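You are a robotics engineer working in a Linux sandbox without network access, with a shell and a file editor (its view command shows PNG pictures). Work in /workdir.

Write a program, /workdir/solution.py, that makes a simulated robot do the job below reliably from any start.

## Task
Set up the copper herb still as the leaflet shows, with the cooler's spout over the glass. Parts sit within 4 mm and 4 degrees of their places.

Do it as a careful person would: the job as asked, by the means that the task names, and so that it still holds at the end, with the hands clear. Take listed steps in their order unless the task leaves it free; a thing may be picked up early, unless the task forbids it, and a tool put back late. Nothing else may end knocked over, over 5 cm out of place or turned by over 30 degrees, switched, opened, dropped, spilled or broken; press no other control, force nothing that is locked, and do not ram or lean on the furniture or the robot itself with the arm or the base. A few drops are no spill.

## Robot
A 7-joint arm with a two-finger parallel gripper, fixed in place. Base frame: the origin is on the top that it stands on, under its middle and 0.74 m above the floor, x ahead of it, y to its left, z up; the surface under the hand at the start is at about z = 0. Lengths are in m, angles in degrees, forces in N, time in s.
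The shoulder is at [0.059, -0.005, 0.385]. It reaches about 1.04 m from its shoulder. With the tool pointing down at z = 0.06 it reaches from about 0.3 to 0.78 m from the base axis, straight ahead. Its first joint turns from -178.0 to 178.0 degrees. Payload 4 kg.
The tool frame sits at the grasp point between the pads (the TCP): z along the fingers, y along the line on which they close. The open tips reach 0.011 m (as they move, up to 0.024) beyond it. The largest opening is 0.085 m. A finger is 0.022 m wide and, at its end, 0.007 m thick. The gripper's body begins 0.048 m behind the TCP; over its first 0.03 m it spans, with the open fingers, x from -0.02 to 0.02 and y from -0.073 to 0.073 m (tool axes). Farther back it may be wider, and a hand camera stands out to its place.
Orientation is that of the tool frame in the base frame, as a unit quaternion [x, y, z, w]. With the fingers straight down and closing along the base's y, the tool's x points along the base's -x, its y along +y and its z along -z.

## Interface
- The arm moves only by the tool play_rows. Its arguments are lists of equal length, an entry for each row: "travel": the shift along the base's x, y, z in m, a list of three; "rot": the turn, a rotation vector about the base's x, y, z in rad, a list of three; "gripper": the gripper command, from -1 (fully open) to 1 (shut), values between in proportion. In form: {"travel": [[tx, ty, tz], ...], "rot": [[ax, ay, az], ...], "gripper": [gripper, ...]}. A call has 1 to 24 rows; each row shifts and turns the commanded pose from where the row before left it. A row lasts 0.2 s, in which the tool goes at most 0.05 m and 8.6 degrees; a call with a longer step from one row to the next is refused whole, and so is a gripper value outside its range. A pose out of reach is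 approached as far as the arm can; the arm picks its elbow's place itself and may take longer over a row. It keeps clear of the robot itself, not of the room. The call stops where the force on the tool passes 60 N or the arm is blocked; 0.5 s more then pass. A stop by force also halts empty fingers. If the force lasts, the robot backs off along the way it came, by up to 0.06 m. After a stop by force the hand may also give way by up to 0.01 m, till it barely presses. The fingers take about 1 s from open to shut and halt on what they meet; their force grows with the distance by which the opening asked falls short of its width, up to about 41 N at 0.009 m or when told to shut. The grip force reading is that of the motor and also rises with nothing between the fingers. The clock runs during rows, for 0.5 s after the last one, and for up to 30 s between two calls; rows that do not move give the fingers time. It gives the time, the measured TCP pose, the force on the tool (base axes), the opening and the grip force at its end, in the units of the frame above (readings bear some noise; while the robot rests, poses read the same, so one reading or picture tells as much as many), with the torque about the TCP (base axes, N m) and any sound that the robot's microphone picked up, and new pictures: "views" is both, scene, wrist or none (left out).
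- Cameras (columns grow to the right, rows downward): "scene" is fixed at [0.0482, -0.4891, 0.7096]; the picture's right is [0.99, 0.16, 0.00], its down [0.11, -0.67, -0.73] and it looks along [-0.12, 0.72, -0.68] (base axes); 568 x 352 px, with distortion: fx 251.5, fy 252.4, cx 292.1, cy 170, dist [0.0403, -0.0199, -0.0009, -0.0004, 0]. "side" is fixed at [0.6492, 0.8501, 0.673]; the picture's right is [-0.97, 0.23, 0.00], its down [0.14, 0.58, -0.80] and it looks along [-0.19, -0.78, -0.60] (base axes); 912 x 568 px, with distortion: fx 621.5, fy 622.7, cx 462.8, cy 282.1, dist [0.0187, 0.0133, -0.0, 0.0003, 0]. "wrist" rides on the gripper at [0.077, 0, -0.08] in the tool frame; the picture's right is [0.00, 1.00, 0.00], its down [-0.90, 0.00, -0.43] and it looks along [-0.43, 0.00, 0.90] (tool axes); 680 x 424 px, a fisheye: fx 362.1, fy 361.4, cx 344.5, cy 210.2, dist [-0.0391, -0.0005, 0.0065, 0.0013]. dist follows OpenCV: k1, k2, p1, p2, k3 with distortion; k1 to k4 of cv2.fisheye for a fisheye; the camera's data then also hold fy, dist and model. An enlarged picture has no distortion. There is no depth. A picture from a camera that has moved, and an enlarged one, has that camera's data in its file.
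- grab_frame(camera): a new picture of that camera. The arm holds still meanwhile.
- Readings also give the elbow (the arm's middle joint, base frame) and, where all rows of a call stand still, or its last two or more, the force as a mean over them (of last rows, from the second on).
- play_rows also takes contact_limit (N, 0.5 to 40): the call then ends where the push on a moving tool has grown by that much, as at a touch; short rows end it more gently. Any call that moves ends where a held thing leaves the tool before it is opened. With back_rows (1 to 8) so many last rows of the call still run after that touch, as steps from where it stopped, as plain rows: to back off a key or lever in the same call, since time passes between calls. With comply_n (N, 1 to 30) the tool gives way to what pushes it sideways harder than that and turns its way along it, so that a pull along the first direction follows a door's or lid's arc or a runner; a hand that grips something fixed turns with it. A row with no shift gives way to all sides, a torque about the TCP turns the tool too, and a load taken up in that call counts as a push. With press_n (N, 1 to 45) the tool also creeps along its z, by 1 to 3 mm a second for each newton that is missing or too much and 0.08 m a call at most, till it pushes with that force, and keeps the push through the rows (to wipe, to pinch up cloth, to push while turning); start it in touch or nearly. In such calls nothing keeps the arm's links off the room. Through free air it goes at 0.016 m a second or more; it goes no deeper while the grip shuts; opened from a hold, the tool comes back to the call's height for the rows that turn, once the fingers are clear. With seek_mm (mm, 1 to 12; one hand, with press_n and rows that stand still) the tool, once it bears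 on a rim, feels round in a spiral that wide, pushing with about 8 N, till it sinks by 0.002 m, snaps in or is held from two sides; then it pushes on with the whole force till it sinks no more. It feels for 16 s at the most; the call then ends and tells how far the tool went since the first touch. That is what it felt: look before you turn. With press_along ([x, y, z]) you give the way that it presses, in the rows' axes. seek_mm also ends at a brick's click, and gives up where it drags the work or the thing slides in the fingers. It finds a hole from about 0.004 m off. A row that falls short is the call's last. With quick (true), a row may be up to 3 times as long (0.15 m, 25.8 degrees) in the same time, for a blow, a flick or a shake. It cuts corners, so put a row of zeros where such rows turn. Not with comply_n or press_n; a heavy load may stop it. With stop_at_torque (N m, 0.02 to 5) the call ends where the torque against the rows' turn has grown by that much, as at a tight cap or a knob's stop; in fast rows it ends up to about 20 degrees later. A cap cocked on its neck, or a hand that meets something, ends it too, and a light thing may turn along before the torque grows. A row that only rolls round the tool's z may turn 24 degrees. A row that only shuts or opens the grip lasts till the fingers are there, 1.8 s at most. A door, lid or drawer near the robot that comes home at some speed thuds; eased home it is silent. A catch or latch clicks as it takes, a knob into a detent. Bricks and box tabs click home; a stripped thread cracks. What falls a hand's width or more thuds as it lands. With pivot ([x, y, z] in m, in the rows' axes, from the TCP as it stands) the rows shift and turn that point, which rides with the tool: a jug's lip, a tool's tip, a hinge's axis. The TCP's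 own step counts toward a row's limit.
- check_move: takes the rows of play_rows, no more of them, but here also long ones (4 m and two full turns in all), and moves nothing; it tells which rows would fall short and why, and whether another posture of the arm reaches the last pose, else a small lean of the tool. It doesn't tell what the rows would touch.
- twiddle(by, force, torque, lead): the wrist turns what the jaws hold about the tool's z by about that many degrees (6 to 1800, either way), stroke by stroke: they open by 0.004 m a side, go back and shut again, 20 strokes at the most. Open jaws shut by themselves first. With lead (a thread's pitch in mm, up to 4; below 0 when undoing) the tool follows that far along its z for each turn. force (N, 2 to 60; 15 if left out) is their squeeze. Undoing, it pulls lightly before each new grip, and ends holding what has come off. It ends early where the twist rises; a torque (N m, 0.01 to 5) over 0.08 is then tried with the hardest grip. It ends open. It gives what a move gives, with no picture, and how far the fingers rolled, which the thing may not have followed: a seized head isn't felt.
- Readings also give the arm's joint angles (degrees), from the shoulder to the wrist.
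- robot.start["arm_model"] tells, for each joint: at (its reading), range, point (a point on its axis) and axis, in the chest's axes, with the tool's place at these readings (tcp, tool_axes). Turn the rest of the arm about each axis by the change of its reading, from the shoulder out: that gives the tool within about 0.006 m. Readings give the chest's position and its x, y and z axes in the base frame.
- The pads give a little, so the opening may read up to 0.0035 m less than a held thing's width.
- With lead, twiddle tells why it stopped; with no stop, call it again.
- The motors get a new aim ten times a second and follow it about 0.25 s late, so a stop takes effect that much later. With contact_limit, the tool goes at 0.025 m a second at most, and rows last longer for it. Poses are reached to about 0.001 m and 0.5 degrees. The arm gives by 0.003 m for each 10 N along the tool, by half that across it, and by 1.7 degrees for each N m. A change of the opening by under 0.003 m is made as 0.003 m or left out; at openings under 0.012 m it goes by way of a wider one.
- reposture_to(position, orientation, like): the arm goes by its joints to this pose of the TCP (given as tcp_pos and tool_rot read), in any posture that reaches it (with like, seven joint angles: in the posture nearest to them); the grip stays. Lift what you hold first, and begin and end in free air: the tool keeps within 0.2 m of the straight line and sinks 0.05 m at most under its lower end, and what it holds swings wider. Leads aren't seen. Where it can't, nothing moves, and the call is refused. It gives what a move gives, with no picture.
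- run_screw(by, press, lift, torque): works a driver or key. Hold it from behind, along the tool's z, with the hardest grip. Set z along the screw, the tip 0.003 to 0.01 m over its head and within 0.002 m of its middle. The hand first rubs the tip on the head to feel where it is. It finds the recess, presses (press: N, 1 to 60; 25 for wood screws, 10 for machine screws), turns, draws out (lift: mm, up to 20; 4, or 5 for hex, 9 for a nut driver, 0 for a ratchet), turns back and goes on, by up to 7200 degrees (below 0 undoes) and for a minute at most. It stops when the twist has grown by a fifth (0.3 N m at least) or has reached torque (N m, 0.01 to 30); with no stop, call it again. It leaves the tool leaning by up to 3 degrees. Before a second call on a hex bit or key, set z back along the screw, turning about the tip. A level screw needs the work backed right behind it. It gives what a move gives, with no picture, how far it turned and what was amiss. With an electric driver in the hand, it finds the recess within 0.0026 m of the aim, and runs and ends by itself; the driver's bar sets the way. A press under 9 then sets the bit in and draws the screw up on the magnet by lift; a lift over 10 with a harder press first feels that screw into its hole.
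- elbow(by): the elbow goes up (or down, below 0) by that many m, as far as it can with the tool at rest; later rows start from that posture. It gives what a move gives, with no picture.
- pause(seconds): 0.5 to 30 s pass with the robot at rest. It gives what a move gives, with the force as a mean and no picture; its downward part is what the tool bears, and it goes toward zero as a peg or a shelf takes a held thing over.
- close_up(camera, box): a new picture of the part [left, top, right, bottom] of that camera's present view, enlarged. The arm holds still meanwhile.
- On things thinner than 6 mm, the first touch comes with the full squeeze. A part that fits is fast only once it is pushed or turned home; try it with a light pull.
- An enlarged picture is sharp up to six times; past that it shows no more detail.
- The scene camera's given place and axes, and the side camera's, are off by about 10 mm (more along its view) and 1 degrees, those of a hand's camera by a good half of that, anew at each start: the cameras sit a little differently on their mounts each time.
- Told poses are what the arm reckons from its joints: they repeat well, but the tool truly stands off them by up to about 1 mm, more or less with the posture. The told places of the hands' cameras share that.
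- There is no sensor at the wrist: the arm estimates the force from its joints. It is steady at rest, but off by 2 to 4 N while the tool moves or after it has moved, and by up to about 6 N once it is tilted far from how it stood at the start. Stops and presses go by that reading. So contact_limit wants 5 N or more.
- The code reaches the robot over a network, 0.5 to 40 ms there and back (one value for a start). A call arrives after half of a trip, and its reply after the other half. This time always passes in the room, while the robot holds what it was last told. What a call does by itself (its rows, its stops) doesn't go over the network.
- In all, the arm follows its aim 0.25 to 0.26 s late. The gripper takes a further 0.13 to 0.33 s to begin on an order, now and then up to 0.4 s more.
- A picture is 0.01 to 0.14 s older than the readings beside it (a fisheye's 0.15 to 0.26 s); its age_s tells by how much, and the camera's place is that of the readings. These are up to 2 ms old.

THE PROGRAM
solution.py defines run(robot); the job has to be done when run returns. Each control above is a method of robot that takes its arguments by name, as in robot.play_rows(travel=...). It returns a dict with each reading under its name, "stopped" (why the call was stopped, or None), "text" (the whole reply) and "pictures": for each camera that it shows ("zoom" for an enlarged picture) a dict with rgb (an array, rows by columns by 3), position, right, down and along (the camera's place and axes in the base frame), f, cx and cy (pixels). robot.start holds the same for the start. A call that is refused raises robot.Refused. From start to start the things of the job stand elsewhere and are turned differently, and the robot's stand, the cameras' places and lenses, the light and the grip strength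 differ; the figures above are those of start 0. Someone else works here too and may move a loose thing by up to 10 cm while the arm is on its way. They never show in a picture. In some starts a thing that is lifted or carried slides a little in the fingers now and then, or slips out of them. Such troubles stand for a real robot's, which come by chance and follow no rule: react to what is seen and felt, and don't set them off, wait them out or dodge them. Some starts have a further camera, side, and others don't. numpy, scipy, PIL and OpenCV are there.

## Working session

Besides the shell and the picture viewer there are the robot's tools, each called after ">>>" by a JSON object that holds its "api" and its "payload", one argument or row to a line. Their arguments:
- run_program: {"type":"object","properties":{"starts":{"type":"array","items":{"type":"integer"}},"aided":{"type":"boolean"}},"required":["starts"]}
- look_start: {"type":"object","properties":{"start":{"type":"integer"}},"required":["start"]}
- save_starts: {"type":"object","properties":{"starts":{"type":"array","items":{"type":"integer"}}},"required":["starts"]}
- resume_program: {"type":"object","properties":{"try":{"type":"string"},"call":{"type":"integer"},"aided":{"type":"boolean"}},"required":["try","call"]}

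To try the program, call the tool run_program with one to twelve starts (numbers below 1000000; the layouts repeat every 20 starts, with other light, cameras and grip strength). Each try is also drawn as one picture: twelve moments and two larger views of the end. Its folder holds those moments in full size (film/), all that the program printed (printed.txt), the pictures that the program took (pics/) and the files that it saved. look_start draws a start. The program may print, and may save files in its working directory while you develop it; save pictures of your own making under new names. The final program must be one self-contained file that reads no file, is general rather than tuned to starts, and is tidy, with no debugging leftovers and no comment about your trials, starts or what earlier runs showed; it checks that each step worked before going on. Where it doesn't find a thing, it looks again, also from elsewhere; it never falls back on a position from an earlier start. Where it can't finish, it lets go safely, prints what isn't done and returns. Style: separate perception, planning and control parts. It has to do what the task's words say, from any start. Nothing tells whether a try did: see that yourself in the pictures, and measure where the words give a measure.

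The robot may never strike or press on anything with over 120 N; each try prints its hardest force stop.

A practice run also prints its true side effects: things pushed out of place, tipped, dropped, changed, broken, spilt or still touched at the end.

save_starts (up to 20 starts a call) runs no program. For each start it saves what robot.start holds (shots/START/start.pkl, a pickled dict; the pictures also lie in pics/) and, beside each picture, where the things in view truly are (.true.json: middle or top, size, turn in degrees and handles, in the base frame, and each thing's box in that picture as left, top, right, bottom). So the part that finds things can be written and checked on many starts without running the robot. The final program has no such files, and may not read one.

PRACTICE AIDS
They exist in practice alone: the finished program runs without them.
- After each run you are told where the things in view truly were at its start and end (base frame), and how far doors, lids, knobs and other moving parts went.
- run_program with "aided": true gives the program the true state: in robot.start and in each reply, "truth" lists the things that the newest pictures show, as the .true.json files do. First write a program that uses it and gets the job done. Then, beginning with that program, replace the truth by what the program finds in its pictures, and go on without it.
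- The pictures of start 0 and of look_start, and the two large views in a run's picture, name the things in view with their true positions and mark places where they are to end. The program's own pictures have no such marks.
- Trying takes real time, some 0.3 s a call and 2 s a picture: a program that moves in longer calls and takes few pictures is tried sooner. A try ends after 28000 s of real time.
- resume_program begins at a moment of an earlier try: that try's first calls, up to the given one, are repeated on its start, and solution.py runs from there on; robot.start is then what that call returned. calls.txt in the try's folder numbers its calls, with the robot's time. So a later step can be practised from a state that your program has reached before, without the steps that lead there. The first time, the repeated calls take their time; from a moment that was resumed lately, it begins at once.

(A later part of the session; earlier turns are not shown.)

```bash
cd /workdir && cat src/40_planning.py
```

```text
# ======================================================================================
# Planning: postures, free room, routes and grips
# ======================================================================================

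RISKY, IMPOSSIBLE = 30.0, 1e3
SAFE, CEILING = 0.33, 0.42  # heights of the TCP: above all clutter, and the highest of any way
HOVER, LIFT = 0.09, 0.025   # from how far the hand comes to a grip, and how far it then rises straight up


def polar_of(pose):
    """A tool pose as (radius, bearing, height, twist against the bearing, lean about x, lean about y)."""
    x, y, z = pose[:3, 3] - SHOULDER
    qx, qy, qz, qw = Rotation.from_matrix(pose[:3, :3] @ DOWN).as_quat()
    bearing, azimuth = np.arctan2(y, x), 2 * np.arctan2(qz, qw)
    lean = rotvec_of(turn(-azimuth * EZ) @ pose[:3, :3] @ DOWN)
    return np.array([np.hypot(x, y), bearing, z, wrap(azimuth - bearing), lean[0], lean[1]])


def polar_pose(radius, bearing, height, twist, lean_x=0.0, lean_y=0.0):
    return pose_of(SHOULDER + radius * heading(bearing) + height * EZ,
                   turn((bearing + twist) * EZ) @ turn((lean_x, lean_y, 0)) @ DOWN)


def between(start, goal, count):
    """So many poses on the straight way to a goal, without the first."""
    shift, spin = goal[:3, 3] - start[:3, 3], rotvec_of(goal[:3, :3] @ start[:3, :3].T)
    return [pose_of(start[:3, 3] + share * shift, turn(share * spin) @ start[:3, :3])
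            for share in np.arange(1, count + 1) / count]


def straight(start, goal, stride=0.03, swing=6 * DEG):
    return between(start, goal, max(1, int(np.ceil(np.max(np.divide(gap_between(start, goal), (stride, swing)))))))


def backed(pose, distance):
    return shifted(pose, -distance * pose[:3, 2])


class Kinematics:
    """The arm's joints, from its model; all methods work on stacks of postures and poses."""

    def __init__(self, start):
        model = start["arm_model"]
        chest = pose_of(start["chest position"], np.transpose(start["chest axes"]))
        self.home = np.radians(model["at"])
        self.low, self.high = np.radians(model["range"]).T
        self.points, self.axes = apply(chest, model["point"]), unit(np.array(model["axis"]) @ chest[:3, :3].T)
        self.tool = chest @ pose_of(model["tcp"], Rotation.from_matrix(np.transpose(model["tool_axes"])).as_matrix())
        self.twists = np.zeros((7, 4, 4))
        self.twists[:, :3, :3] = np.cross(np.eye(3), self.axes[:, None])
        self.twists[:, :3, 3] = np.cross(self.points, self.axes)

    def forward(self, joints):
        """The tool's poses, and the points and axes of the joints."""
        angle = (joints - self.home)[..., None, None]
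        frames = np.eye(4) + np.sin(angle) * self.twists + (1 - np.cos(angle)) * (self.twists @ self.twists)
        for k in range(1, 7):
            frames[:, k] = frames[:, k - 1] @ frames[:, k]
        points = (frames[..., :3, :3] @ self.points[..., None])[..., 0] + frames[..., :3, 3]
        return frames[:, -1] @ self.tool, points, (frames[..., :3, :3] @ self.axes[..., None])[..., 0]

    def approach(self, joints, goals, rounds, free=np.ones(7)):
        """Least joint motion toward the goals, as the robot makes it; also the distance that is left."""
        for _ in range(rounds):
            tools, points, axes = self.forward(joints)
            spin = Rotation.from_matrix(goals[:, :3, :3] @ tools[:, :3, :3].swapaxes(1, 2)).as_rotvec()
            error = np.hstack([goals[:, :3, 3] - tools[:, :3, 3], 0.3 * spin])
            rates = np.concatenate([np.cross(axes, tools[:, None, :3, 3] - points), 0.3 * axes], -1) * free[:, None]
            step = (rates @ np.linalg.solve(rates.swapaxes(1, 2) @ rates + 1e-4 * np.eye(6), error[..., None]))[..., 0]
            step /= np.maximum(1, np.abs(step).max(axis=1, keepdims=True) / 0.4)
            joints = np.clip(joints + step, self.low, self.high)
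        return joints, np.linalg.norm(error, axis=1)

    def postures(self, goals, swing=0.0):
        """Elbow-up postures for the goals, and their strain."""
        polar = np.array([polar_of(goal) for goal in goals])
        seeds = np.tile([0, 0.6, swing, 1.5, 0, 1.0, 0], (len(goals), 1))
        seeds[:, 0], seeds[:, 6] = polar[:, 1], polar[:, 3]
        joints, miss = self.approach(seeds, np.array(goals), 16, free=np.arange(7) != 2)
        return joints, self.strain(joints, miss)

    def strain(self, joints, miss):
        """How near the postures come to a joint's stop, the stretched arm or the straight wrist."""
        room = np.minimum(joints - self.low, self.high - joints)
        room[:, 3] = np.minimum(room[:, 3] + 2 * DEG, joints[:, 3] - 12 * DEG)
        room = np.column_stack([room, np.maximum(np.abs(joints[:, 5]) - 5 * DEG, 2 * DEG)])
        cost, least = 3 * np.sum(np.maximum(1 - room / (25 * DEG), 0) ** 2, axis=1), room.min(axis=1)
        cost += 5 * (joints[:, 5] < 0) + RISKY * (least < 5 * DEG)
        return cost + IMPOSSIBLE * ((miss > 2 * MM) | (least < 1.5 * DEG))

    def rehearse_all(self, joints, ways):
        """The postures at the ends of equally long ways, and the worst strain on each."""
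        worst = np.zeros(len(joints))
        for poses in np.swapaxes(ways, 0, 1):
            joints, miss = self.approach(joints, poses, 3)
            worst = np.maximum(worst, self.strain(joints, miss))
        return joints, worst

    def rehearse(self, joints, way):
        ends, worst = self.rehearse_all(joints[None], [way])
        return ends[0], worst[0]

    def paced(self, start, joints, poses):
        """The poses, with more between them where a joint would have to turn fast."""
        rows = [start]
        for pose in poses:
            before, joints = joints, self.rehearse(joints, [pose])[0]
            count = max(len(straight(rows[-1], pose, 0.048, 8.4 * DEG)), np.abs(joints - before).max() / (9 * DEG))
            rows += between(rows[-1], pose, int(np.ceil(count)))
        return rows[1:]

    def similar(self, first, second):
        """Whether two postures have about the same elbow and wrist."""
        elbows = self.forward(np.array([first, second]))[1][:, 3]
        return np.linalg.norm(elbows[0] - elbows[1]) < 0.08 and np.abs(first - second)[4:].max() < 25 * DEG


class Relief:
    """How high things stand over each spot of the table."""
    PENALTIES = {-8: 40.0, -4: 30.0, 0: 30.0, 1: 12.0, 2: 4.0, 4: 1.5, 7: 0.5}  # by the number of cells between

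    def __init__(self, bodies, clutter):
        self.solid = Grid.heights(bodies) + np.float32(1 * MM)
        self.layers = {cells: (cv2.dilate if cells > 0 else cv2.erode)(np.maximum(self.solid, clutter), disc(abs(cells)))
                       for cells in self.PENALTIES}

    @staticmethod
    def footprint(poses, points):
        points = placed(poses, points)
        return Grid.cells(points), points[..., 2]

    def crowding(self, poses, points):
        """For each pose, how near points that ride with it come to other things."""
        cells, z = self.footprint(poses, points)
        cost = IMPOSSIBLE * (z < self.solid[cells]).any(axis=1)
        for margin, penalty in self.PENALTIES.items():
            cost = cost + penalty * np.log1p((z < self.layers[margin][cells]).sum(axis=1) / 5) / 2
        return cost

    def lacking(self, poses, points, margin):
        """By how much each pose has to rise to pass over everything with a margin of so many cells."""
        cells, z = self.footprint(poses, points)
        return np.maximum(self.layers[margin][cells] + 0.8 * margin * Grid.CELL - z, 0).max(axis=1)


def relief_of(scene, apart=None):
    """The heights of all things but one; a part that is missing might be anywhere."""
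    return Relief(scene.bodies(apart), np.maximum(scene.clutter_heights, np.float32(0.14 if scene.missing else 0)))


@functools.lru_cache(maxsize=None)
def hand_points(opening):
    return np.vstack([solid.surface(12 * MM if solid.bound < 0.1 else 25 * MM) for solid in hand_solids(opening)])


def sweep_line(start, twist, goal, count=None):
    """Level poses on an arc round the robot; twist is the reading of the last joint at the start."""
    first, last = polar_of(start), polar_of(goal)
    first[3] = twist + wrap(first[3] - twist)
    first[2] = last[2] = min(first[2], last[2])
    change = last - first
    length = np.hypot(change[0], change[1] * max(first[0], last[0]))
    swing = np.hypot(change[1] + change[3], np.linalg.norm(change[4:]))
    count = count or int(max(length / 0.015, swing / (6 * DEG))) + 2
    return np.array([polar_pose(*(first + share * change)) for share in np.linspace(0, 1, count)])


def bent(line, first, second):
    """A line pushed aside by so much after one and two thirds of its length."""
    aside = np.interp(np.linspace(0, 3, len(line)), range(4), (0, first, second, 0))
    poses = line.copy()
    poses[:, :3, 3] += np.outer(aside, np.cross(EZ, unit(line[-1, :3, 3] - line[0, :3, 3])))
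    return poses


def raised(line, start, goal, lift):
    """The corners of a way from start to goal along a line that is raised by at least the lifts."""
    lift = np.minimum(ndimage.maximum_filter1d(lift, 3), np.maximum(CEILING - line[:, 2, 3], 0))
    lift[[0, -1]] = np.maximum(lift[[0, -1]], np.array([start[2, 3], goal[2, 3]]) - line[0, 2, 3])
    steps = np.abs(np.subtract.outer(np.arange(len(line)), np.arange(len(line))))
    poses = line.copy()
    poses[:, 2, 3] += np.max(lift - 0.03 * steps, axis=1)
    return [start, *poses, goal]


def traced(corners, stride, swing):
    """Poses along the corners, without the first, at most a stride and a swing apart."""
    poses = [corners[0]]
    for corner, following in zip(corners[1:], [*corners[2:], None]):
        if following is not None and np.all(np.less(gap_between(poses[-1], following), (stride, swing))):
            continue
        poses += straight(poses[-1], corner, stride, swing)
    return poses[1:]


def opening_for(part):
    return min(part.width + 24 * MM, WIDEST)


def spun(pose):
    """A pose at all turns about its z axis."""
    return np.array([pose @ upright(0, 0, 0, yaw) for yaw in np.arange(0, 360, 15) * DEG])


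def grip_at(part, hold, pitch, side, roll, depth):
    """The tool's pose in the part's frame: pitched about the closing line, the tips a depth past the hold."""
    on_leg = abs(hold[0]) > 0.06
    rotation = turn((on_leg + 1 - side) * np.pi / 2 * EZ) @ DOWN @ turn(pitch * EY)
    rotation = turn(roll * unit(np.subtract(PIPE_PATH[6], PIPE_PATH[5]))) @ rotation
    return pose_of(hold - (tip_reach(part.width) - depth) * rotation[:, 2], rotation)


def usual_grips(part):
    """Yields (tool pose, cost) of deep grips from above."""
    sides, tip = (1, -1) if part in (STAND, PIPE) else (1,), tip_reach(part.width)
    for pitch, side in itertools.product(np.radians([0, -12, 12, -24, 24, -34, 34, -44, 44, -54, 54, 64]), sides):
        for roll, slope in ((-25, 19.5), (25, 19.5)) if part is PIPE else ((0, 0),):
            tool = grip_at(part, part.holds[0], pitch - side * slope * DEG, side, roll * DEG, 14 * MM)
            lowest = apply(tool, [(-11 * MM, 0, tip), (11 * MM, 0, tip)])[:, 2].min()
            yield shifted(tool, max(part.floor - lowest, 0) * EZ), (pitch / 0.5) ** 2


def other_grips(part):
    """Yields (tool pose, cost) of grips from all sides, shallow ones too, for a part that lies awkwardly."""
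    sides = (1, -1) if part in (STAND, PIPE) else (1,)
    for hold, side, (depth, cost) in itertools.product(part.holds, sides, ((14, 0), (9, 1), (4.5, 3))):
        if part is PIPE and abs(hold[0]) < 0.06:
            angles = [(pitch - side * 19.5, roll, abs(pitch) / 15) for pitch in range(-40, 41, 20)
                      for roll in (-105, -94, -80, -60, -40, 0, 40, 60, 80, 94, 105)]
        else:
            angles = [(pitch, 0, 4 * (part is PIPE)) for pitch in range(-165, 166, 15)]
        for pitch, roll, extra in angles:
            yield grip_at(part, hold, pitch * DEG, side, roll * DEG, depth * MM), cost + extra


def hand_fits(part, tool):
    """Whether the hand can get to a grip, shut and open again with only its pads touching the part."""
    points = apply(inverse(tool), part.skin)
    stages = [(0, part.width + 5 * MM)] + [(back, part.width + 16 * MM) for back in (0, 0.012, 0.03)]
    return not any(solid.inside(points + back * EZ).any() for back, opening in stages for solid in hand_solids(opening))


def spout_hidden(tool):
    """The share of the cooler's spout that the camera can't see in a grip."""
    points, camera = along(SPOUT_PATH), tool @ Camera.NOMINAL
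    _, down, ahead = apply(inverse(camera), points).T
    screens = [(CAN.solids, np.eye(4)), (hand_solids(COOLER.width)[:-4], tool)]
    return np.mean(hidden(points, camera[:3, 3], screens) | (np.abs(down) > 0.6 * ahead))


@functools.lru_cache(maxsize=None)
def grips_on(part, usual):
    """The tool's poses in the part's frame, and their costs."""
    grips = list(usual_grips(part) if usual else other_grips(part))
    if part is COOLER:
        grips = [(spin @ tool, cost + 8 * spout_hidden(spin @ tool)) for tool, cost in grips for spin in spun(np.eye(4))]
    tools, costs = zip(*(grip for grip in grips if usual or hand_fits(part, grip[0])))
    return np.array(tools), np.array(costs, float)


@dataclass
class Goals:
    """Poses in which a part may be set down, their costs, and how deep it sits there."""
    poses: np.ndarray
    costs: np.ndarray
    depth: float

    def hovering(self, pose):
        return shifted(pose, (self.depth + 15 * MM) * EZ)


def seat_goals(part, seat):
    poses = spun(seat) if part.round else seat[None]
    return Goals(poses, np.zeros(len(poses)), SEATS[part].depth * MM)


def table_goals(part, tilts, near, scene, relief):
    """Poses at these tilts on roomy spots of the table, in easy reach and near a point."""
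    room = ndimage.distance_transform_edt((relief.layers[0] < 5 * MM) & (cv2.erode(scene.top, disc(10)) > 0)) * Grid.CELL
    reach, far = (np.linalg.norm((Grid.centres() - point)[..., :2], axis=2) for point in (SHOULDER, near))
    cost = 6 * far + 40 * np.maximum(0.12 - room, 0) + 15 * np.maximum(np.abs(reach - 0.47) - 0.06, 0)
    cost += IMPOSSIBLE * (room < part.radius + 10 * MM)
    attitudes = [laid(part, tilt, yaw) for tilt in np.radians(tilts) for yaw in np.arange(0, 360, 20) * DEG]
    poses, costs = [], []
    for _ in range(4):
        spot = Grid.centres().reshape(-1, 3)[cost.argmin()]
        poses += [shifted(attitude, spot) for attitude in attitudes]
        costs += [cost.min()] * len(attitudes)
        cost += IMPOSSIBLE * (np.linalg.norm(Grid.centres() - spot, axis=2) < 0.12)
    return Goals(np.array(poses), np.array(costs), 0.0)


def choices(part, scene, relief, to_seat):
    """Yields (handicap, goals) for a part: its seat, then places where it stands, then places where it lies."""
    here = scene.poses[part]
    if to_seat and (part is PIPE or lean_of(here) < 40 * DEG):
        yield 0, seat_goals(part, scene.seat(part))
    if part is not PIPE:
        yield 30 * (lean_of(here) < 40 * DEG), table_goals(part, [0], here[:3, 3], scene, relief)
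    elif not alike(PIPE, here, scene.poses[REST], 10 * MM, 10 * DEG):
        yield 30, seat_goals(PIPE, scene.poses[REST])
    if part is PIPE or lean_of(here) > 40 * DEG:
        yield 60, table_goals(part, part.tilts[:1 if part.round else 2], here[:3, 3], scene, relief)


def gate_of(pose):
    """A pose high up and near the robot, with room to change the arm's posture."""
    radius, bearing, _, twist, *lean = polar_of(pose)
    return polar_pose(np.clip(radius, 0.38, 0.5), bearing, CEILING, twist, *np.multiply(lean, 0.5))


@dataclass
class Way:
    """The tool's poses, one to a row, with the posture at the end and the worst strain."""
    poses: list
    posture: np.ndarray
    strain: float

    @property
    def open(self):
        return self.strain < IMPOSSIBLE

    @property
    def easy(self):
        return self.strain < RISKY


@dataclass
class Plan:
    """How a part is moved: its pose as it is gripped, the grip, the posture over it, and its goal."""
    here: np.ndarray
    grip: np.ndarray
    posture: np.ndarray
    goals: Goals
    goal: np.ndarray
    cost: float

    @property
    def pick(self):
        return self.here @ self.grip

    @property
    def hover(self):
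        return backed(self.pick, HOVER)


class Planner:
    def __init__(self, kinematics):
        self.kinematics, self.random, self.mishaps = kinematics, np.random.default_rng(0), []

    def shunned(self, tools):
        """The cost of tool poses for being like those with which something has gone wrong."""
        cost = np.zeros(tools.shape[:-2])
        for mishap in self.mishaps:
            near = np.linalg.norm(tools[..., :3, 3] - mishap[:3, 3], axis=-1) < 0.05
            cost += 5 * near * np.exp(-2 * np.sum((tools - mishap)[..., :3, :3] ** 2, axis=(-1, -2)))
        return cost

    def passage(self, start, joints, goal, relief):
        """A way for the empty hand, as high as the arm allows."""
        line, ways = sweep_line(start, joints[6], goal), []
        lift = relief.lacking(line, hand_points(WIDEST), 7)
        for level in (SAFE, 0.25, 0.15):
            poses = traced(raised(line, start, goal, np.maximum(lift, level - line[:, 2, 3])), 0.045, 8 * DEG)
            ways.append(Way(poses, *self.kinematics.rehearse(joints, poses)))
            if ways[-1].easy:
                break
        return min(ways, key=lambda way: way.strain)

    def carry(self, part, held, start, joints, goals, goal, relief):
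        """A low, slow way for a held part to over its goal, round other things rather than over them."""
        points = np.vstack([hand_points(part.width), apply(held, part.skin[::3])])
        above, place = goals.hovering(goal) @ inverse(held), goal @ inverse(held)
        line, routes, ways = sweep_line(start, joints[6], above), [], []
        for detour in itertools.product((0, -0.06, 0.06, -0.13, 0.13), repeat=2):
            poses = bent(line, *detour)
            lift = relief.lacking(poses, points, 4)
            corners = np.array(raised(poses, start, above, lift))
            steps = np.linalg.norm(np.diff(corners[:, :3, 3], axis=0), axis=1)
            if np.max(lift + line[:, 2, 3]) < CEILING + 0.01:
                routes.append((steps @ (0.04 + corners[1:, 2, 3] - line[0, 2, 3]), corners))
        for _, corners in sorted(routes, key=lambda entry: entry[0])[:5]:
            whole = traced(corners, 0.045, 8 * DEG) + straight(above, place) + straight(place, backed(place, 0.08))
            ways.append(Way(traced(corners, 0.018, 6 * DEG), *self.kinematics.rehearse(joints, whole)))
            if ways[-1].easy:
                break
        return min(ways, key=lambda way: way.strain, default=Way([], joints, IMPOSSIBLE))

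    @staticmethod
    def room_for(part, tools, relief):
        """The cost of what stands near the hand as it comes to each tool pose, grips and leaves."""
        stages = [(0, part.width)] + [(back, opening_for(part)) for back in (0, 0.03, 0.06)]
        return np.max([relief.crowding(tools @ pose_of(-back * EZ), hand_points(opening))
                       for back, opening in stages], axis=0)

    def rate(self, part, tools, relief, swing):
        """Cost and posture of reaching each tool pose from where it hovers."""
        cost, joints = np.full(tools.shape[:-2], IMPOSSIBLE), np.zeros((*tools.shape[:-2], 7))
        able = tools[..., 2, 2] < 0.3
        if able.any():
            joints[able], cost[able] = self.kinematics.postures(tools[able] @ pose_of(-HOVER * EZ), swing)
            cost[able] += self.kinematics.strain(*self.kinematics.approach(joints[able], tools[able], 6))
        able = cost < IMPOSSIBLE
        if able.any():
            cost[able] += self.room_for(part, tools[able], relief)
        return cost + self.shunned(tools), joints

    def trial(self, part, plan, posture, relief):
        """The worst strain of carrying out a plan from a posture over the part."""
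        lifted = shifted(plan.pick, LIFT * EZ)
        joints, strain = self.kinematics.rehearse(posture, traced([plan.hover, plan.pick, lifted], 0.03, 1))
        return max(strain, self.carry(part, inverse(plan.grip), lifted, joints, plan.goals, plan.goal, relief).strain)

    def pairings(self, part, here, goals, usual, relief, joints_now, swing):
        """Yields likely plans with the elbow swung out by an angle, the best first."""
        grips, grip_cost = grips_on(part, usual)
        heres = spun(here) if part.round else here[None]
        pick_cost, joints = self.rate(part, heres @ grips[:, None], relief, swing)
        pick_cost += grip_cost[:, None] + 0.05 * np.abs(joints[..., 6] - joints_now[6])
        likely = np.argsort(pick_cost.min(axis=1))[:4000 // len(goals.poses)]
        likely = likely[pick_cost[likely].min(axis=1) < IMPOSSIBLE]
        grips, pick_cost, joints = grips[likely], pick_cost[likely], joints[likely]
        place_cost, ends = self.rate(part, goals.poses @ grips[:, None], relief, swing)
        total = pick_cost[:, :, None] + (place_cost + goals.costs)[:, None]
        total += 0.2 * np.abs(joints[:, :, None, 6] - ends[:, None, :, 6])
        order = np.argsort(total, axis=None)[:np.sum(total < IMPOSSIBLE)]
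        if not len(order):
            return
        grip, first, last = np.unravel_index(np.r_[order[:150], order[150::len(order) // 150 + 1]], total.shape)
        lines = [sweep_line(shifted(heres[i] @ grips[k], LIFT * EZ), joints[k, i, 6],
                            goals.hovering(goals.poses[j]) @ grips[k], 20) for k, i, j in zip(grip, first, last)]
        cost = total[grip, first, last] + self.kinematics.rehearse_all(joints[grip, first], lines)[1]
        tried = np.zeros(len(cost))
        while (cost + tried).min() < IMPOSSIBLE:
            n = (cost + tried).argmin()
            yield Plan(heres[first[n]], grips[grip[n]], joints[grip[n], first[n]], goals, goals.poses[last[n]], cost[n])
            tried += (grip == grip[n]) * (1.0 * (first == first[n]) + 1.0 * (last == last[n]))
            tried[n] = IMPOSSIBLE

    def transfer(self, part, here, goals, usual, relief, joints_now):
        """The best plan to move a part from here to one of the goals, or None."""
        plans = []
        for swing in (0.0, -0.6, 0.6, -1.2, 1.2):
            for plan in itertools.islice(self.pairings(part, here, goals, usual, relief, joints_now, swing), 8):
                way_up = self.passage(plan.hover, plan.posture, gate_of(plan.hover), relief)
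                strain = max(way_up.strain, self.trial(part, plan, plan.posture, relief))
                plan.cost += strain
                plans.append(plan)
                if strain < RISKY:
                    break
            if any(plan.cost < (15 if usual else 20) for plan in plans):
                break
        return min((plan for plan in plans if plan.cost < IMPOSSIBLE), key=lambda plan: plan.cost, default=None)

    def next_move(self, part, scene, joints_now, to_seat):
        """A plan that takes a part to its seat if it can, or else to where it is easier to take; or None."""
        here, relief, best = scene.poses[part], relief_of(scene, part), None
        for handicap, goals in choices(part, scene, relief, to_seat):
            for usual, extra in ((True, 0), (False, 6)):
                if best and best.cost < handicap + extra + 10:
                    return best
                plan = self.transfer(part, here, goals, usual, relief, joints_now)
                if plan:
                    plan.cost += handicap + extra
                    best = best if best and best.cost < plan.cost else plan
        return best

    def delivery(self, part, held, start, joints, goals, relief, planned=None):
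        """(goal, way) for a part as it lies in the hand now, or None; the planned goal is tried first."""
        places = goals.poses @ inverse(held)
        lines = [sweep_line(start, joints[6], goals.hovering(place), 20) for place in places]
        ends, cost = self.kinematics.rehearse_all(np.tile(joints, (len(lines), 1)), lines)
        room = self.room_for(part, pose_of(3 * MM * EZ) @ places, relief)
        cost = np.minimum(cost, 2 * RISKY) + room + goals.costs + 0.3 * np.abs(ends - joints).sum(axis=1)
        if planned is not None:
            cost -= 5 * np.isclose(goals.poses, planned).all(axis=(1, 2))
        options = []
        for k in [k for k in np.argsort(cost) if cost[k] < IMPOSSIBLE / 2][:10]:
            options.append((goals.poses[k], self.carry(part, held, start, joints, goals, goals.poses[k], relief)))
            if options[-1][1].easy:
                break
        return min((option for option in options if option[1].open), key=lambda option: option[1].strain, default=None)

    def lookout(self, point, distance, relief, joints_now, seen_from=(), screens=(), slant=30 * DEG):
        """A pose and posture from which the camera has a clear view of a point, unlike the views so far."""
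        tools, ranges = [], []
        for azimuth, pitch, factor in itertools.product(
                np.arange(0, 360, 20) * DEG, np.radians([-20, 0, 20, 40, 55, 70]), (1, 1.25, 1.6)):
            rotation = turn(azimuth * EZ) @ DOWN @ turn(pitch * EY)
            ahead = apply(Camera.NOMINAL, factor * distance * unit(np.array([0, -0.1, 1])))
            tools.append(pose_of(point - rotation @ ahead, rotation))
            ranges.append(factor)
        tools = np.array(tools)
        joints, cost = self.kinematics.postures(tools)
        eyes = (tools @ Camera.NOMINAL)[:, :3, 3]
        sights = unit(eyes - point)
        cost += IMPOSSIBLE * (relief.lacking(tools, hand_points(WIDEST), 7) > 0) + 4 * np.array(ranges)
        cost += 0.3 * np.abs(joints[:, 6] - joints_now[6]) + 4 * (np.arccos(sights[:, 2]) - slant) ** 2
        for earlier in seen_from:
            cost += 6 * np.maximum(1 - np.linalg.norm(sights - unit(earlier - point), axis=1) / 0.9, 0)
        for k in np.flatnonzero(cost < IMPOSSIBLE):
            cost[k] += 10 * hidden(point + 0.015 * np.array([EX, -EX, EY, -EY, EZ]), eyes[k], screens).mean()
        best = np.argmin(cost + self.random.uniform(0, min(len(self.mishaps), 3), len(cost)))
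        return (tools[best], joints[best]) if cost[best] < IMPOSSIBLE else None
```

```bash
cd /workdir && cat src/50_arm.py src/60_job.py
```

```text
# ======================================================================================
# Control: the arm
# ======================================================================================

class Trouble(Exception):
    """Something didn't go as planned."""


class Arm:
    """The robot's motions and pictures, with its latest readings."""

    def __init__(self, robot):
        self.robot, self.kinematics, self.asked = robot, Kinematics(robot.start), WIDEST
        self.read(robot.start)
        picture = robot.start["pictures"]["wrist"]
        self.camera = Camera(picture["rgb"])
        self.first_view = self.view_of(picture)

    def read(self, reply):
        self.pose = pose_of(reply["tcp_pos"], Rotation.from_quat(reply["tool_rot"]).as_matrix())
        self.joints, self.width = np.radians(reply["joint angles"]), reply["grip_width"]
        self.force, self.stopped = np.array(reply["wrist_force"]), reply["stopped"]
        self.reply = reply

    def follow(self, poses, **options):
        """Runs through the poses, one to a row; False if the robot stopped on the way."""
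        while len(poses):
            poses = self.kinematics.paced(self.pose, self.joints, poses)
            chain, poses = [self.pose, *poses[:24]], poses[24:]
            travel = [(b[:3, 3] - a[:3, 3]).tolist() for a, b in zip(chain, chain[1:])]
            rot = [rotvec_of(b[:3, :3] @ a[:3, :3].T).tolist() for a, b in zip(chain, chain[1:])]
            self.read(self.robot.play_rows(travel=travel, rot=rot, gripper=[self.command] * len(rot), **options))
            if self.stopped or gap_between(self.pose, chain[-1])[0] > 0.01:
                return False
        return True

    def move(self, poses, **options):
        """Like follow, but the hand has to get to the last pose."""
        if not self.follow(poses, **options):
            raise Trouble(f"the hand didn't get through ({self.stopped or 'out of reach'})")

    @property
    def command(self):
        return 1 - 2 * self.asked / WIDEST

    def jaws(self, width):
        self.asked = float(np.clip(width, 0, WIDEST))
        self.read(self.robot.play_rows(travel=[[0.0] * 3], rot=[[0.0] * 3], gripper=[self.command]))

    def reposture(self, pose, joints):
        try:
            self.read(self.robot.reposture_to(position=pose[:3, 3].tolist(), like=np.degrees(joints).tolist(),
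                                              orientation=Rotation.from_matrix(pose[:3, :3]).as_quat().tolist()))
        except self.robot.Refused:
            log('REFUSED', __import__('sys').exc_info()[1])  # DEV
            return False
        return not self.stopped

    def settle(self, seconds=0.5):
        """Lets the arm come to rest, since a picture is older than the readings beside it."""
        self.read(self.robot.pause(seconds=seconds))

    def view_of(self, picture):
        return View(picture, self.camera, self.pose[:3, 3], self.width)

    def picture(self):
        self.settle()
        return self.view_of(self.robot.grab_frame(camera="wrist")["pictures"]["wrist"])

    def close_up(self, points):
        """An enlarged picture that takes in the points."""
        self.settle()
        size = self.first_view.size
        pixels = np.clip(self.first_view.project(points, self.pose @ self.camera.pose), 0, size)
        middle, half = (pixels.min(axis=0) + pixels.max(axis=0)) / 2, max(np.ptp(pixels, axis=0).max() / 2 + 20, 57)
        box = np.r_[np.maximum(middle - half, 0), np.minimum(middle + half, size)]
        return self.view_of(self.robot.close_up(camera="wrist", box=[int(side) for side in box])["pictures"]["zoom"])


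# ======================================================================================
# Control: finding things
# ======================================================================================

class Scout:
    """Takes the empty hand about, and keeps the scene up to date by what the camera shows."""

    def __init__(self, arm, planner, scene):
        self.arm, self.planner, self.scene = arm, planner, scene

    def travel(self, goal, posture, suits=lambda posture: True):
        """Takes the empty hand to a pose, in about the given posture."""
        arm, planner, relief = self.arm, self.planner, relief_of(self.scene)
        way = planner.passage(arm.pose, arm.joints, goal, relief)
        if not (way.open and planner.kinematics.similar(way.posture, posture) and suits(way.posture)):
            gate = gate_of(goal)
            way = planner.passage(arm.pose, arm.joints, gate, relief)
            arm.follow((way if way.open else planner.passage(arm.pose, arm.joints, gate_of(arm.pose), relief)).poses)
            if arm.pose[2, 3] > SAFE:
                arm.reposture(gate, planner.passage(goal, posture, gate, relief).posture)
            way = planner.passage(arm.pose, arm.joints, goal, relief)
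        if not way.open:
            raise Trouble("the arm finds no way to a place")
        arm.move(way.poses)

    def circle(self, point, distance, count, apart=None, slant=30 * DEG):
        """Yields each time that the camera has come to see a point from another side."""
        eyes, failures = [], 0
        while len(eyes) < count:
            lookout = self.planner.lookout(point, distance, relief_of(self.scene), self.arm.joints, eyes,
                                           self.scene.screens(apart), slant)
            try:
                if not lookout:
                    raise Trouble("there is no place from which to look")
                eyes.append((lookout[0] @ Camera.NOMINAL)[:3, 3])
                self.travel(*lookout)
            except Trouble:
                count, failures = count + 1, failures + 1
                if failures > 2:
                    raise
            else:
                yield

    def look_around(self, spot, count):
        """Pictures of a spot on the table from several sides."""
        return [self.arm.picture() for _ in self.circle(np.r_[spot[:2], 0.03], 0.33, count)]

    def close_ups(self, part, pose, count):
        """Enlarged pictures of a part's place from several sides."""
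        return [self.arm.close_up(apply(pose, part.skin))
                for _ in self.circle(apply(pose, part.centre), 0.3, count, part)]

    def sweep(self, views, variant):
        """Adds pictures of the whole table to the views; the hand stays over what has been seen to be table."""
        shift, twist = (0, 12, -8)[variant % 3] * DEG, (40, -60, 80)[variant % 3] * DEG
        pending = [polar_pose(0.33, bearing * DEG + shift, 0.36, twist * (-1) ** (k + 1), 0, -15 * DEG)
                   for k, bearing in enumerate(range(-90, 91, 30))]
        pending += [polar_pose(0.58, bearing * DEG + shift, 0.34, 0, 0, -35 * DEG) for bearing in range(-75, 76, 25)]
        while True:
            self.scene.top = np.maximum(table_top(views), self.scene.top)
            inner = cv2.erode(self.scene.top, disc(8))
            ready = [k for k, pose in enumerate(pending) if inner[Grid.cells(pose[:3, 3])]]
            if not ready:
                return
            goal = pending.pop(min(ready, key=lambda k: gap_between(self.arm.pose, pending[k])[0]))
            note('survey')  # DEV
            with contextlib.suppress(Trouble):
                self.travel(goal, self.planner.kinematics.postures([goal])[0][0])
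            views.append(self.arm.picture())

    def find_base(self, views):
        """Finds the base and, by close looks at it from three sides, how the camera sits on the hand."""
        scene, camera = self.scene, self.arm.camera
        evidence = Evidence(BASE, views, scene.bodies(), 14)
        for pose in evidence.likely_poses(standing(BASE), np.minimum(scene.floors(), 0), 3):
            mounting = camera.pose
            scene.poses[BASE] = calibrate(views, camera, pose)
            scene.map_clutter(views)
            note('base')  # DEV
            close_ups = self.close_ups(BASE, scene.poses[BASE], 3)
            scene.poses[BASE] = calibrate(views + close_ups, camera, scene.poses[BASE])
            seen = fit(close_ups, BASE, scene.poses[BASE], sliding(1, 0.3))
            report('base', BASE, seen)  # DEV
            if seen.sure:
                return
            camera.pose = mounting
            del scene.poses[BASE]

    def locate(self, part, views, floors, hints=None):
        """Looks for a part in the views, and has a close look where they leave doubt."""
        scene = self.scene
        for seen in itertools.islice(candidates(part, views, floors, scene.bodies(), hints), 4):
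            report('cand', part, seen)  # DEV
            note('near ' + part.name)  # DEV
            if not on_its_feet(seen.pose):
                seen = tumbled_fit(self.close_ups(part, seen.pose, 3), part, seen.pose, scene.screens(), 2)
            elif seen.edges < 0.22:
                seen = fit(self.close_ups(part, seen.pose, 2), part, seen.pose, sliding(3), scene.screens())
            report('found', part, seen)  # DEV
            if seen.sure:
                scene.place(part, seen.pose)
                return

    def survey(self):
        """Finds the whole kit, and maps what else stands on the table."""
        scene, views = self.scene, [self.arm.first_view]
        for variant in range(3):
            self.sweep(views, variant)
            if BASE in scene.missing:
                self.find_base(views)
            if BASE not in scene.missing:
                for part in scene.missing:
                    self.locate(part, views, scene.floors())
            if not scene.missing:
                scene.clutter = Clutter()
                scene.map_clutter(views)
                return
        raise Trouble("not found: " + ", ".join(part.name for part in scene.missing))

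    def search(self, part):
        """Finds a part again that is no longer where it was: first round that place, then all over the table."""
        scene, last = self.scene, self.scene.lost[part]
        hints = [last, scene.drawn_seat(part)] if part in SEATS else None
        note('search ' + part.name)  # DEV
        views = self.look_around(last[:3, 3], 4)
        near = np.linalg.norm((Grid.centres() - last[:3, 3])[..., :2], axis=2) < 0.3
        self.locate(part, views, np.where(near, scene.floors(), -1), hints)
        for variant in range(2):
            if part in scene.missing:
                self.sweep(views, variant)
                self.locate(part, views, scene.floors(), hints)
        if part in scene.missing:
            raise Trouble(f"the {part.name} is not to be found")

    def confirm(self, part, tolerance):
        """Checks by a close-up that a part is about where it is thought to be, and notes where exactly."""
        pose = self.scene.poses[part]
        view = self.arm.close_up(apply(pose, part.skin))
        seen = fit([view], part, pose, freedom((tolerance, tolerance, 0.4), (0, 0, 3)), self.scene.screens(part))
        report(tag(), part, seen)  # DEV
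        if not seen.sure:
            raise Trouble(f"the {part.name} is not where it should be")
        self.scene.poses[part] = seen.pose
        return seen

    def review(self):
        """Checks the still from three sides; what is plainly not in its place counts as lost."""
        scene = self.scene
        parts = [BASE, *filter(scene.in_place, SEATS)]
        points = np.vstack([apply(scene.poses[part], part.skin) for part in parts])
        middle = apply(scene.poses[BASE], (0.08, 0, 0.45 * points[:, 2].max()))
        note('review')  # DEV
        views = [self.arm.close_up(points) for _ in self.circle(middle, 0.36, 3, BASE, 55 * DEG)]
        for part in misplaced(views, parts, scene):
            print(f"The {part.name} seems to be out of place.")
            scene.lose(part)


# ======================================================================================
# Control: moving a part
# ======================================================================================

class Handler:
    """Moves one part, and watches how it lies in the fingers."""
    NUDGES = [size * MM * heading(angle * DEG) for size, angles in (
        (0, (0, 0)), (1.5, (0, 180, 90, 270)), (3.5, (30, 210, 90, 270, 150, 330))) for angle in angles]

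    def __init__(self, scout, part):
        self.scout, self.part = scout, part
        self.arm, self.planner, self.scene = scout.arm, scout.planner, scout.scene
        self.relief = relief_of(self.scene, part)
        self.held, self.clarity, self.lifted = None, 0.0, False

    def take(self, plan):
        """Grips the part; it is looked at from above, between the open fingers and in the grip."""
        arm, scout, part = self.arm, self.scout, self.part
        trial = functools.partial(self.planner.trial, part, plan, relief=self.relief)
        self.scene.poses[part] = plan.here
        arm.jaws(opening_for(part))
        scout.travel(plan.hover, plan.posture, lambda posture: trial(posture) < trial(plan.posture) + 5)
        if trial(arm.joints) >= IMPOSSIBLE:
            raise Trouble(f"the arm has come to the {part.name} in a bad posture")
        note('hover ' + part.name)  # DEV
        pick = scout.confirm(part, 3).pose @ plan.grip
        arm.move(traced([arm.pose, backed(pick, HOVER - 0.015), pick], 0.005, 2 * DEG), contact_limit=10)
        note('open ' + part.name)  # DEV
        scout.confirm(part, 1.5)
        arm.jaws(0)
        if not self.gripping:
            raise Trouble(f"the fingers missed the {part.name}")
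        note('shut ' + part.name)  # DEV
        seen = scout.confirm(part, 1.5)
        self.held, self.clarity = inverse(arm.pose) @ seen.pose, seen.weight

    @property
    def gripping(self):
        return abs(self.arm.width - self.part.width) < min(5 * MM, self.part.width / 2)

    def bear(self, way, **options):
        """Moves the hand with the part in it; False if the robot stopped on the way."""
        arrived, self.lifted = self.arm.follow(way, **options), True
        self.scene.poses[self.part] = self.arm.pose @ self.held
        if "left the tool" in (self.arm.stopped or "") or not self.gripping:
            self.held = None
            raise Trouble(f"the {self.part.name} slipped out of the fingers")
        return arrived

    def check_hold(self):
        """Sees how the part lies in the fingers now, and returns its pose."""
        arm, part = self.arm, self.part
        view = arm.close_up(apply(arm.pose @ self.held, part.skin))
        seen = in_hand(view, part, arm.pose @ self.held, self.scene.screens(part), self.clarity)
        report(tag(), part, seen, inverse(arm.pose @ self.held) @ seen.pose)  # DEV
        if seen.sure:
            self.held = inverse(arm.pose) @ seen.pose
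        self.bear([])
        return self.scene.poses[part]

    def carry(self, goals, goal):
        """Brings the part over one of the goals, the given one if it can, and returns that goal."""
        arm, part = self.arm, self.part
        self.bear(straight(arm.pose, shifted(arm.pose, LIFT * EZ), 0.008))
        for _ in range(3):
            delivery = self.planner.delivery(part, self.held, arm.pose, arm.joints, goals, self.relief, goal)
            if not delivery:
                break
            goal, way = delivery
            if not self.bear(way.poses):
                break
            note('above ' + part.name)  # DEV
            if alike(part, self.check_hold(), goals.hovering(goal), 4 * MM, 4 * DEG):
                return goal
        raise Trouble(f"the arm can't bring the {part.name} to its place")

    def lower(self, goal, depth):
        """Lowers the part till it touches; True if it has then come down to the goal."""
        arm, part, slack = self.arm, self.part, 3 * MM if depth else 15 * MM

        def tool_at(height):
            return shifted(goal, height * EZ) @ inverse(self.held)

        def arrived(pose):
            return abs(apply(pose, part.centre)[2] - apply(goal, part.centre)[2]) < slack

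        self.bear(straight(arm.pose, tool_at(depth + 12 * MM), 0.004))
        self.bear(straight(arm.pose, tool_at(-slack - 3 * MM), 0.0015), contact_limit=6)
        note('touch ' + part.name)  # DEV
        log('touch', part.name, (arm.pose[:3, 3] - tool_at(0)[:3, 3]) / MM, arm.force, bool(arm.stopped))  # DEV
        return arrived(arm.pose @ self.held) or arrived(self.check_hold())

    def release(self):
        arm, self.held = self.arm, None
        arm.jaws(max(arm.width, self.part.width + 16 * MM))
        arm.follow(straight(arm.pose, backed(arm.pose, 0.08), 0.005), contact_limit=15)

    def put(self, goals, goal=None):
        """Sets the held part down at one of the goals; where it catches on a rim, it tries a little aside."""
        for nudge in self.NUDGES:
            goal = self.carry(goals, goal)
            if self.lower(shifted(goal, nudge), goals.depth):
                self.scene.poses[self.part] = goal
                return self.release()
        raise Trouble(f"the {self.part.name} doesn't go down into its place")

    def let_go(self):
        """Frees the hand after a setback; what it still holds is set down first."""
        arm, part = self.arm, self.part
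        for tilts in ([0], part.tilts[:1]):
            if self.held is not None:
                with contextlib.suppress(Trouble):
                    return self.put(table_goals(part, tilts, arm.pose[:3, 3], self.scene, self.relief))
        arm.settle(2)
        if arm.asked == 0 and arm.width > 3 * MM and self.lifted:
            arm.follow(straight(arm.pose, shifted(arm.pose, -arm.pose[2, 3] * EZ), 0.003), contact_limit=6)
        self.release()
        arm.settle(3)


# ======================================================================================
# Control: the job
# ======================================================================================

class Job:
    """Sets the parts in their seats in the leaflet's order, and makes good what goes wrong on the way."""
    STEPS, SETBACKS = 70, 12

    def __init__(self, robot):
        self.arm, self.scene = Arm(robot), Scene()
        self.planner = Planner(self.arm.kinematics)
        self.scout = Scout(self.arm, self.planner, self.scene)
        self.review_due = False

    @property
    def undone(self):
        return [part for part in SEATS if not self.scene.in_place(part)]

    def plan(self, part, to_seat):
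        """A plan for a part; where room seems scarce, the camera first looks round it."""
        scene = self.scene
        plan = self.planner.next_move(part, scene, self.arm.joints, to_seat)
        if not plan or plan.cost > 15:
            note('tight ' + part.name)  # DEV
            log('tight', part.name, plan and round(plan.cost, 1))  # DEV
            scene.map_clutter(self.scout.look_around(scene.poses[part][:3, 3], 3))
            plan = self.planner.next_move(part, scene, self.arm.joints, to_seat)
        if not plan:
            raise Trouble(f"the arm finds no way to move the {part.name}")
        log('plan', part.name, 'cost %.1f depth %.0f lean %.0f>%.0f tool %.0f>%.0f' % (plan.cost, plan.goals.depth / MM, lean_of(plan.here) / DEG, lean_of(plan.goal) / DEG, 180 - lean_of(plan.here @ plan.grip) / DEG, 180 - lean_of(plan.goal @ plan.grip) / DEG))  # DEV
        return plan

    def move(self, part, to_seat):
        """Takes a part to its seat, or to a spot on the table, and checks that it has got there."""
        plan, scene = self.plan(part, to_seat), self.scene
        handler = Handler(self.scout, part)
        setattr(self, 'handler', handler)  # DEV
        try:
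            handler.take(plan)
            handler.put(plan.goals, plan.goal)
        except Trouble:
            handler.let_go()
            self.planner.mishaps += [plan.pick, plan.goal @ plan.grip][:1 + handler.lifted]
            self.review_due |= handler.lifted
            scene.lose(part)
            raise
        try:
            note('done ' + part.name)  # DEV
            seated = scene.in_place(part)
            self.scout.confirm(part, 1.5 if seated else 3)
            if seated and not scene.in_place(part):
                raise Trouble(f"the {part.name} sits off its place")
        except Trouble:
            scene.lose(part)
            raise
        self.review_due |= not self.undone

    def step(self):
        """Does the next thing that is needed."""
        scene = self.scene
        if scene.missing:
            self.scout.search(scene.missing[0])
        elif self.review_due:
            self.scout.review()
            self.review_due = False
        else:
            in_the_way = scene.on_top_of(self.undone[0])
            self.move((in_the_way or self.undone)[0], to_seat=not in_the_way)

    def run(self):
        self.scout.survey()
        setbacks = 0
        for _ in range(self.STEPS):
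            if not (self.undone or self.review_due) or setbacks > self.SETBACKS:
                return
            try:
                self.step()
            except Trouble as trouble:
                print(f"Setback: {trouble}.")
                setbacks += 1


def run(robot):
    job = Job(robot)
    try:
        job.run()
    except Trouble as trouble:
        print(f"Giving up: {trouble}.")
    if job.undone:
        print("Not in place:", ", ".join(part.name for part in job.undone))
    else:
        print("The still is set up.")
```

```bash
cd /workdir && cat dev/hooks.py dev/scene.py dev/calls.py dev/summ.py; ls dev; ls runs | tail -30
```

```text
import pickle, traceback, zlib
np.set_printoptions(precision=1,suppress=True,linewidth=200)
class Tap:
    """logs every call"""
    def __init__(s, robot): s.r=robot; s.start=robot.start; s.Refused=robot.Refused; s.log=[]; s.tag='start'; s.truth={}; s.last=robot.start; s.note('start',{},robot.start); s.lines=[]
    def note(s,name,kw,r):
        if 'tcp_pos' in r: s.last=r
        for t in r.get('truth') or []: s.truth[t['name']]=t
        e={k:v for k,v in r.items() if k not in('pictures','arm_model')}; e.update(call=len(s.log),name=name,tag=s.tag,tcp=s.last['tcp_pos'],rot=s.last['tool_rot'],w=s.last['grip_width'],
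            pics={c:{k:v for k,v in p.items() if k!='rgb'} for c,p in (r.get('pictures') or {}).items()},cal=JOB.arm.camera.pose if JOB else None,poses={p.name:v for p,v in JOB.scene.poses.items()} if JOB else None,held=getattr(getattr(JOB,'handler',None),'held',None)); s.log.append(e)
        if JOB and JOB.scene.clutter_heights is not getattr(s,'ch',None): s.ch=JOB.scene.clutter_heights; e['clutter']=zlib.compress(pickle.dumps((s.ch,JOB.scene.top)))
    def __getattr__(s,name):
        def f(**kw):
            r=getattr(s.r,name)(**kw); s.note(name,kw,r); return r
        return f
NAMES={'still base':BASE,'spirit burner':BURNER,'liqueur glass':GLASS,'iron pot stand':STAND,'copper still pot':POT,'herb basket':BASKET,'copper onion dome':DOME,'copper cooler':COOLER,'swan neck pipe':PIPE,'pipe rest':REST}
def true_pose(t):
    part=NAMES[t['name']]; p=upright(*t['centre'][:2],t['foot_top_z'][0]-part.skin[:,2].min(),t['yaw']*DEG)
    return p@upright({BASE:-.09,COOLER:-.0205}.get(part,0),0)
TAP=JOB=None
def note(t): TAP.tag=t
def tag(): return TAP.tag.split()[0]
def log(*a): TAP.lines.append('#%d t%.0f '%(len(TAP.log)-1,TAP.last['time'])+' '.join(str(x) for x in a))
def report(what,part,seen,change=None):
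    t=[t for n,t in TAP.truth.items() if NAMES.get(n) is part]; s=''
    if t: T=true_pose(t[0]); s='err %s yaw %.1f tilt %s'%((apply(seen.pose,part.centre)-apply(T,part.centre))/MM,0 if part.round else wrap(yaw_of(seen.pose)-yaw_of(T))/DEG,t[0]['tilt'])
    if change is not None: s+=' change %s %s'%((apply(change,part.centre)-part.centre)/MM,rotvec_of(change[:3,:3])/DEG)
    log(what,part.name,'e%.2f c%.2f n%d lean %.1f'%(seen.edges,seen.colour,seen.points,lean_of(seen.pose)/DEG),s)
_print=print
def print(*a,**k):
    log('PRINT',*a)
    if not str(a[0]).startswith('  ') and 'is set up' not in str(a[0]): _print('#%d'%(len(TAP.log)-1),*a,**k)
_init=Job.__init__
def _new(self,robot):
    global JOB
    _init(self,robot); JOB=self
Job.__init__=_new
_run=run
DEBUG=True
def run(robot):
    global TAP,JOB
    JOB=None; TAP=Tap(robot)
    try: _run(TAP)
    except Exception: _print(traceback.format_exc()[-1200:])
    finally: pickle.dump(TAP.log,open('log.pkl','wb')); open('log.txt','w').write('\n'.join(TAP.lines)+'\n')
exec(open('/workdir/dev/load.py').read())
BY={p.name:p for p in (*NAMES.values(),PEDESTAL)}
def start_of(s): return pickle.load(open(f'/workdir/shots/{s%20}/start.pkl','rb'))
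def scene_of(d):
    """scene after the survey of a run, from truth + its pictures (cached)"""
    s=int(d.split('start')[1]); sc=Scene()
    if not os.path.exists(d+'/scene.pkl'):
        E,m=read_run(d); k=max(i for i,e in enumerate(E) if e['tag']=='base'); m.pose=E[k+1]['cal'] if k+1<len(E) and E[k+1].get('cal') is not None else np.load(d+'/cal.npy')
        V=[view_of(e) for e in E[:k] if e['cam']=='wrist']; T=truth_of(E[k]); top=table_top(V); C=Clutter(); C.add(V,list(T.items())+[(PEDESTAL,np.eye(4))])
        pickle.dump(({p.name:v for p,v in T.items()},top,C.heights(top)),open(d+'/scene.pkl','wb'))
    P,sc.top,sc.clutter_heights=pickle.load(open(d+'/scene.pkl','rb')); sc.poses.update({BY[n]:v for n,v in P.items()})
    return sc,Planner(Kinematics(start_of(s)))

import zlib
def scene_at(d,call):
    """(scene, planner, entry) as the program had them at a call"""
    L=pickle.load(open(d+'/log.pkl','rb')); sc=Scene(); sc.poses={BY[n]:p for n,p in L[call]['poses'].items()}
    C=[e['clutter'] for e in L[:call+1] if 'clutter' in e]
    if C: sc.clutter_heights,sc.top=pickle.loads(zlib.decompress(C[-1]))
    e=dict(L[call]); e['q']=np.radians([x for x in L[:call+1] if 'joint angles' in x][-1]['joint angles']); e['tool']=pose_of(e['tcp'],Rotation.from_quat(e['rot']).as_matrix())
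    return sc,Planner(Kinematics(start_of(int(d.split('start')[1])))),e
import pickle,sys
L=pickle.load(open(sys.argv[1]+'/log.pkl','rb'))
std={'stopped','text','time','tcp_pos','tool_rot','wrist_force','moment','grip_width','gripper_force','joint angles','elbow','truth','chest position','chest axes','mean force',"joints allow a turn about the tool's z of",'call','name','tag','tcp','rot','w','pics','cal','poses','held','clutter'}
for e in L[int(sys.argv[2]):int(sys.argv[3])+1]:
    print(e['call'],e['name'],e['tag'],e.get('time'),e['tcp'],'w',e['w'],e.get('gripper_force'),e.get('wrist_force'),(e.get('stopped') or '')[:60],'')
    if len(sys.argv)>4:
        for t in e.get('truth') or []:
            if sys.argv[4] in t['name']: print('     ',t['centre'],t['yaw'],t['tilt'])
"""notable lines of runs"""
import sys,re,glob
for pat in sys.argv[1:]:
  for f in sorted(glob.glob(f'/workdir/runs/{pat}*/log.txt')):
    out=[]
    for l in open(f):
        l=l.rstrip(); w=l.split()
        if len(w)<3: continue
        k=w[2]; m=re.search(r'e(-?[\d.]+) c([\d.]+) n(\d+) lean ([\d.]+)',l); er=re.search(r'err \[([^\]]*)\] yaw (\S+) tilt (\S+)',l); ch=re.search(r'change \[([^\]]*)\] \[([^\]]*)\]',l)
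        bad=False
        if m:
            e,c,n,lean=map(float,m.groups())
            if k=='cand': bad=e<.22
            elif k=='review': bad=n>150 and (e<.2 or c<.25)
            else: bad=e<.22 or c<.2 or n<70
            if er and k not in('cand',): bad|=max(abs(float(x)) for x in er.group(1).split())>2.5 or abs(float(er.group(2)))>2
            if ch and n>150*(k=='review'): bad|=max(abs(float(x)) for x in (ch.group(1)+' '+ch.group(2)).split())>2
        elif k=='touch': bad=max(abs(float(x)) for x in re.search(r'\[([^\]]*)\]',l).group(1).split())>2 or 'False' in l
        elif k=='plan': bad=float(re.search(r'cost (\S+)',l).group(1))>12 or 'depth 0' in l
        elif k=='PRINT': bad='PRINT    ' not in l and 'set up' not in l
        else: bad=k!='hand'
        if bad: out.append('   '+l[:165])
    print(f.split('/')[-2]); print('\n'.join(out)) if out else None
aided1.py
bundle.py
cal0.py
calls.py
drops.py
ed.py
hooks.py
joints.py
load.py
meas.py
meas2.py
meas3.py
meas4.py
meas5.py
meas6.py
mont.py
old_sift.py
probe_lib.py
probe_pace.py
scene.py
shapes0.py
summ.py
survey1.py
t_cal.py
t_cls.py
t_clut.py
t_col.py
t_d1.py
t_det.py
t_fall.py
t_fit.py
t_g.py
t_gold.py
t_hand.py
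t_jug.py
t_map.py
t_mask.py
t_mount.py
t_p1.py
t_p2.py
t_plan.py
t_rescue.py
t_show.py
t_show2.py
t_sim.py
t_slide.py
t_tw.py
t_v.py
tap.py
014_start5
014_start6
015_start10
015_start11
015_start18
017_start25
017_start30
017_start34
018_start0
018_start12
018_start7
019_start7
020_start1
020_start13
020_start2
020_start3
020_start4
020_start7
021_start45
021_start46
021_start48
021_start49
021_start50
021_start51
021_start54
021_start55
021_start56
021_start57
021_start58
021_start59
```

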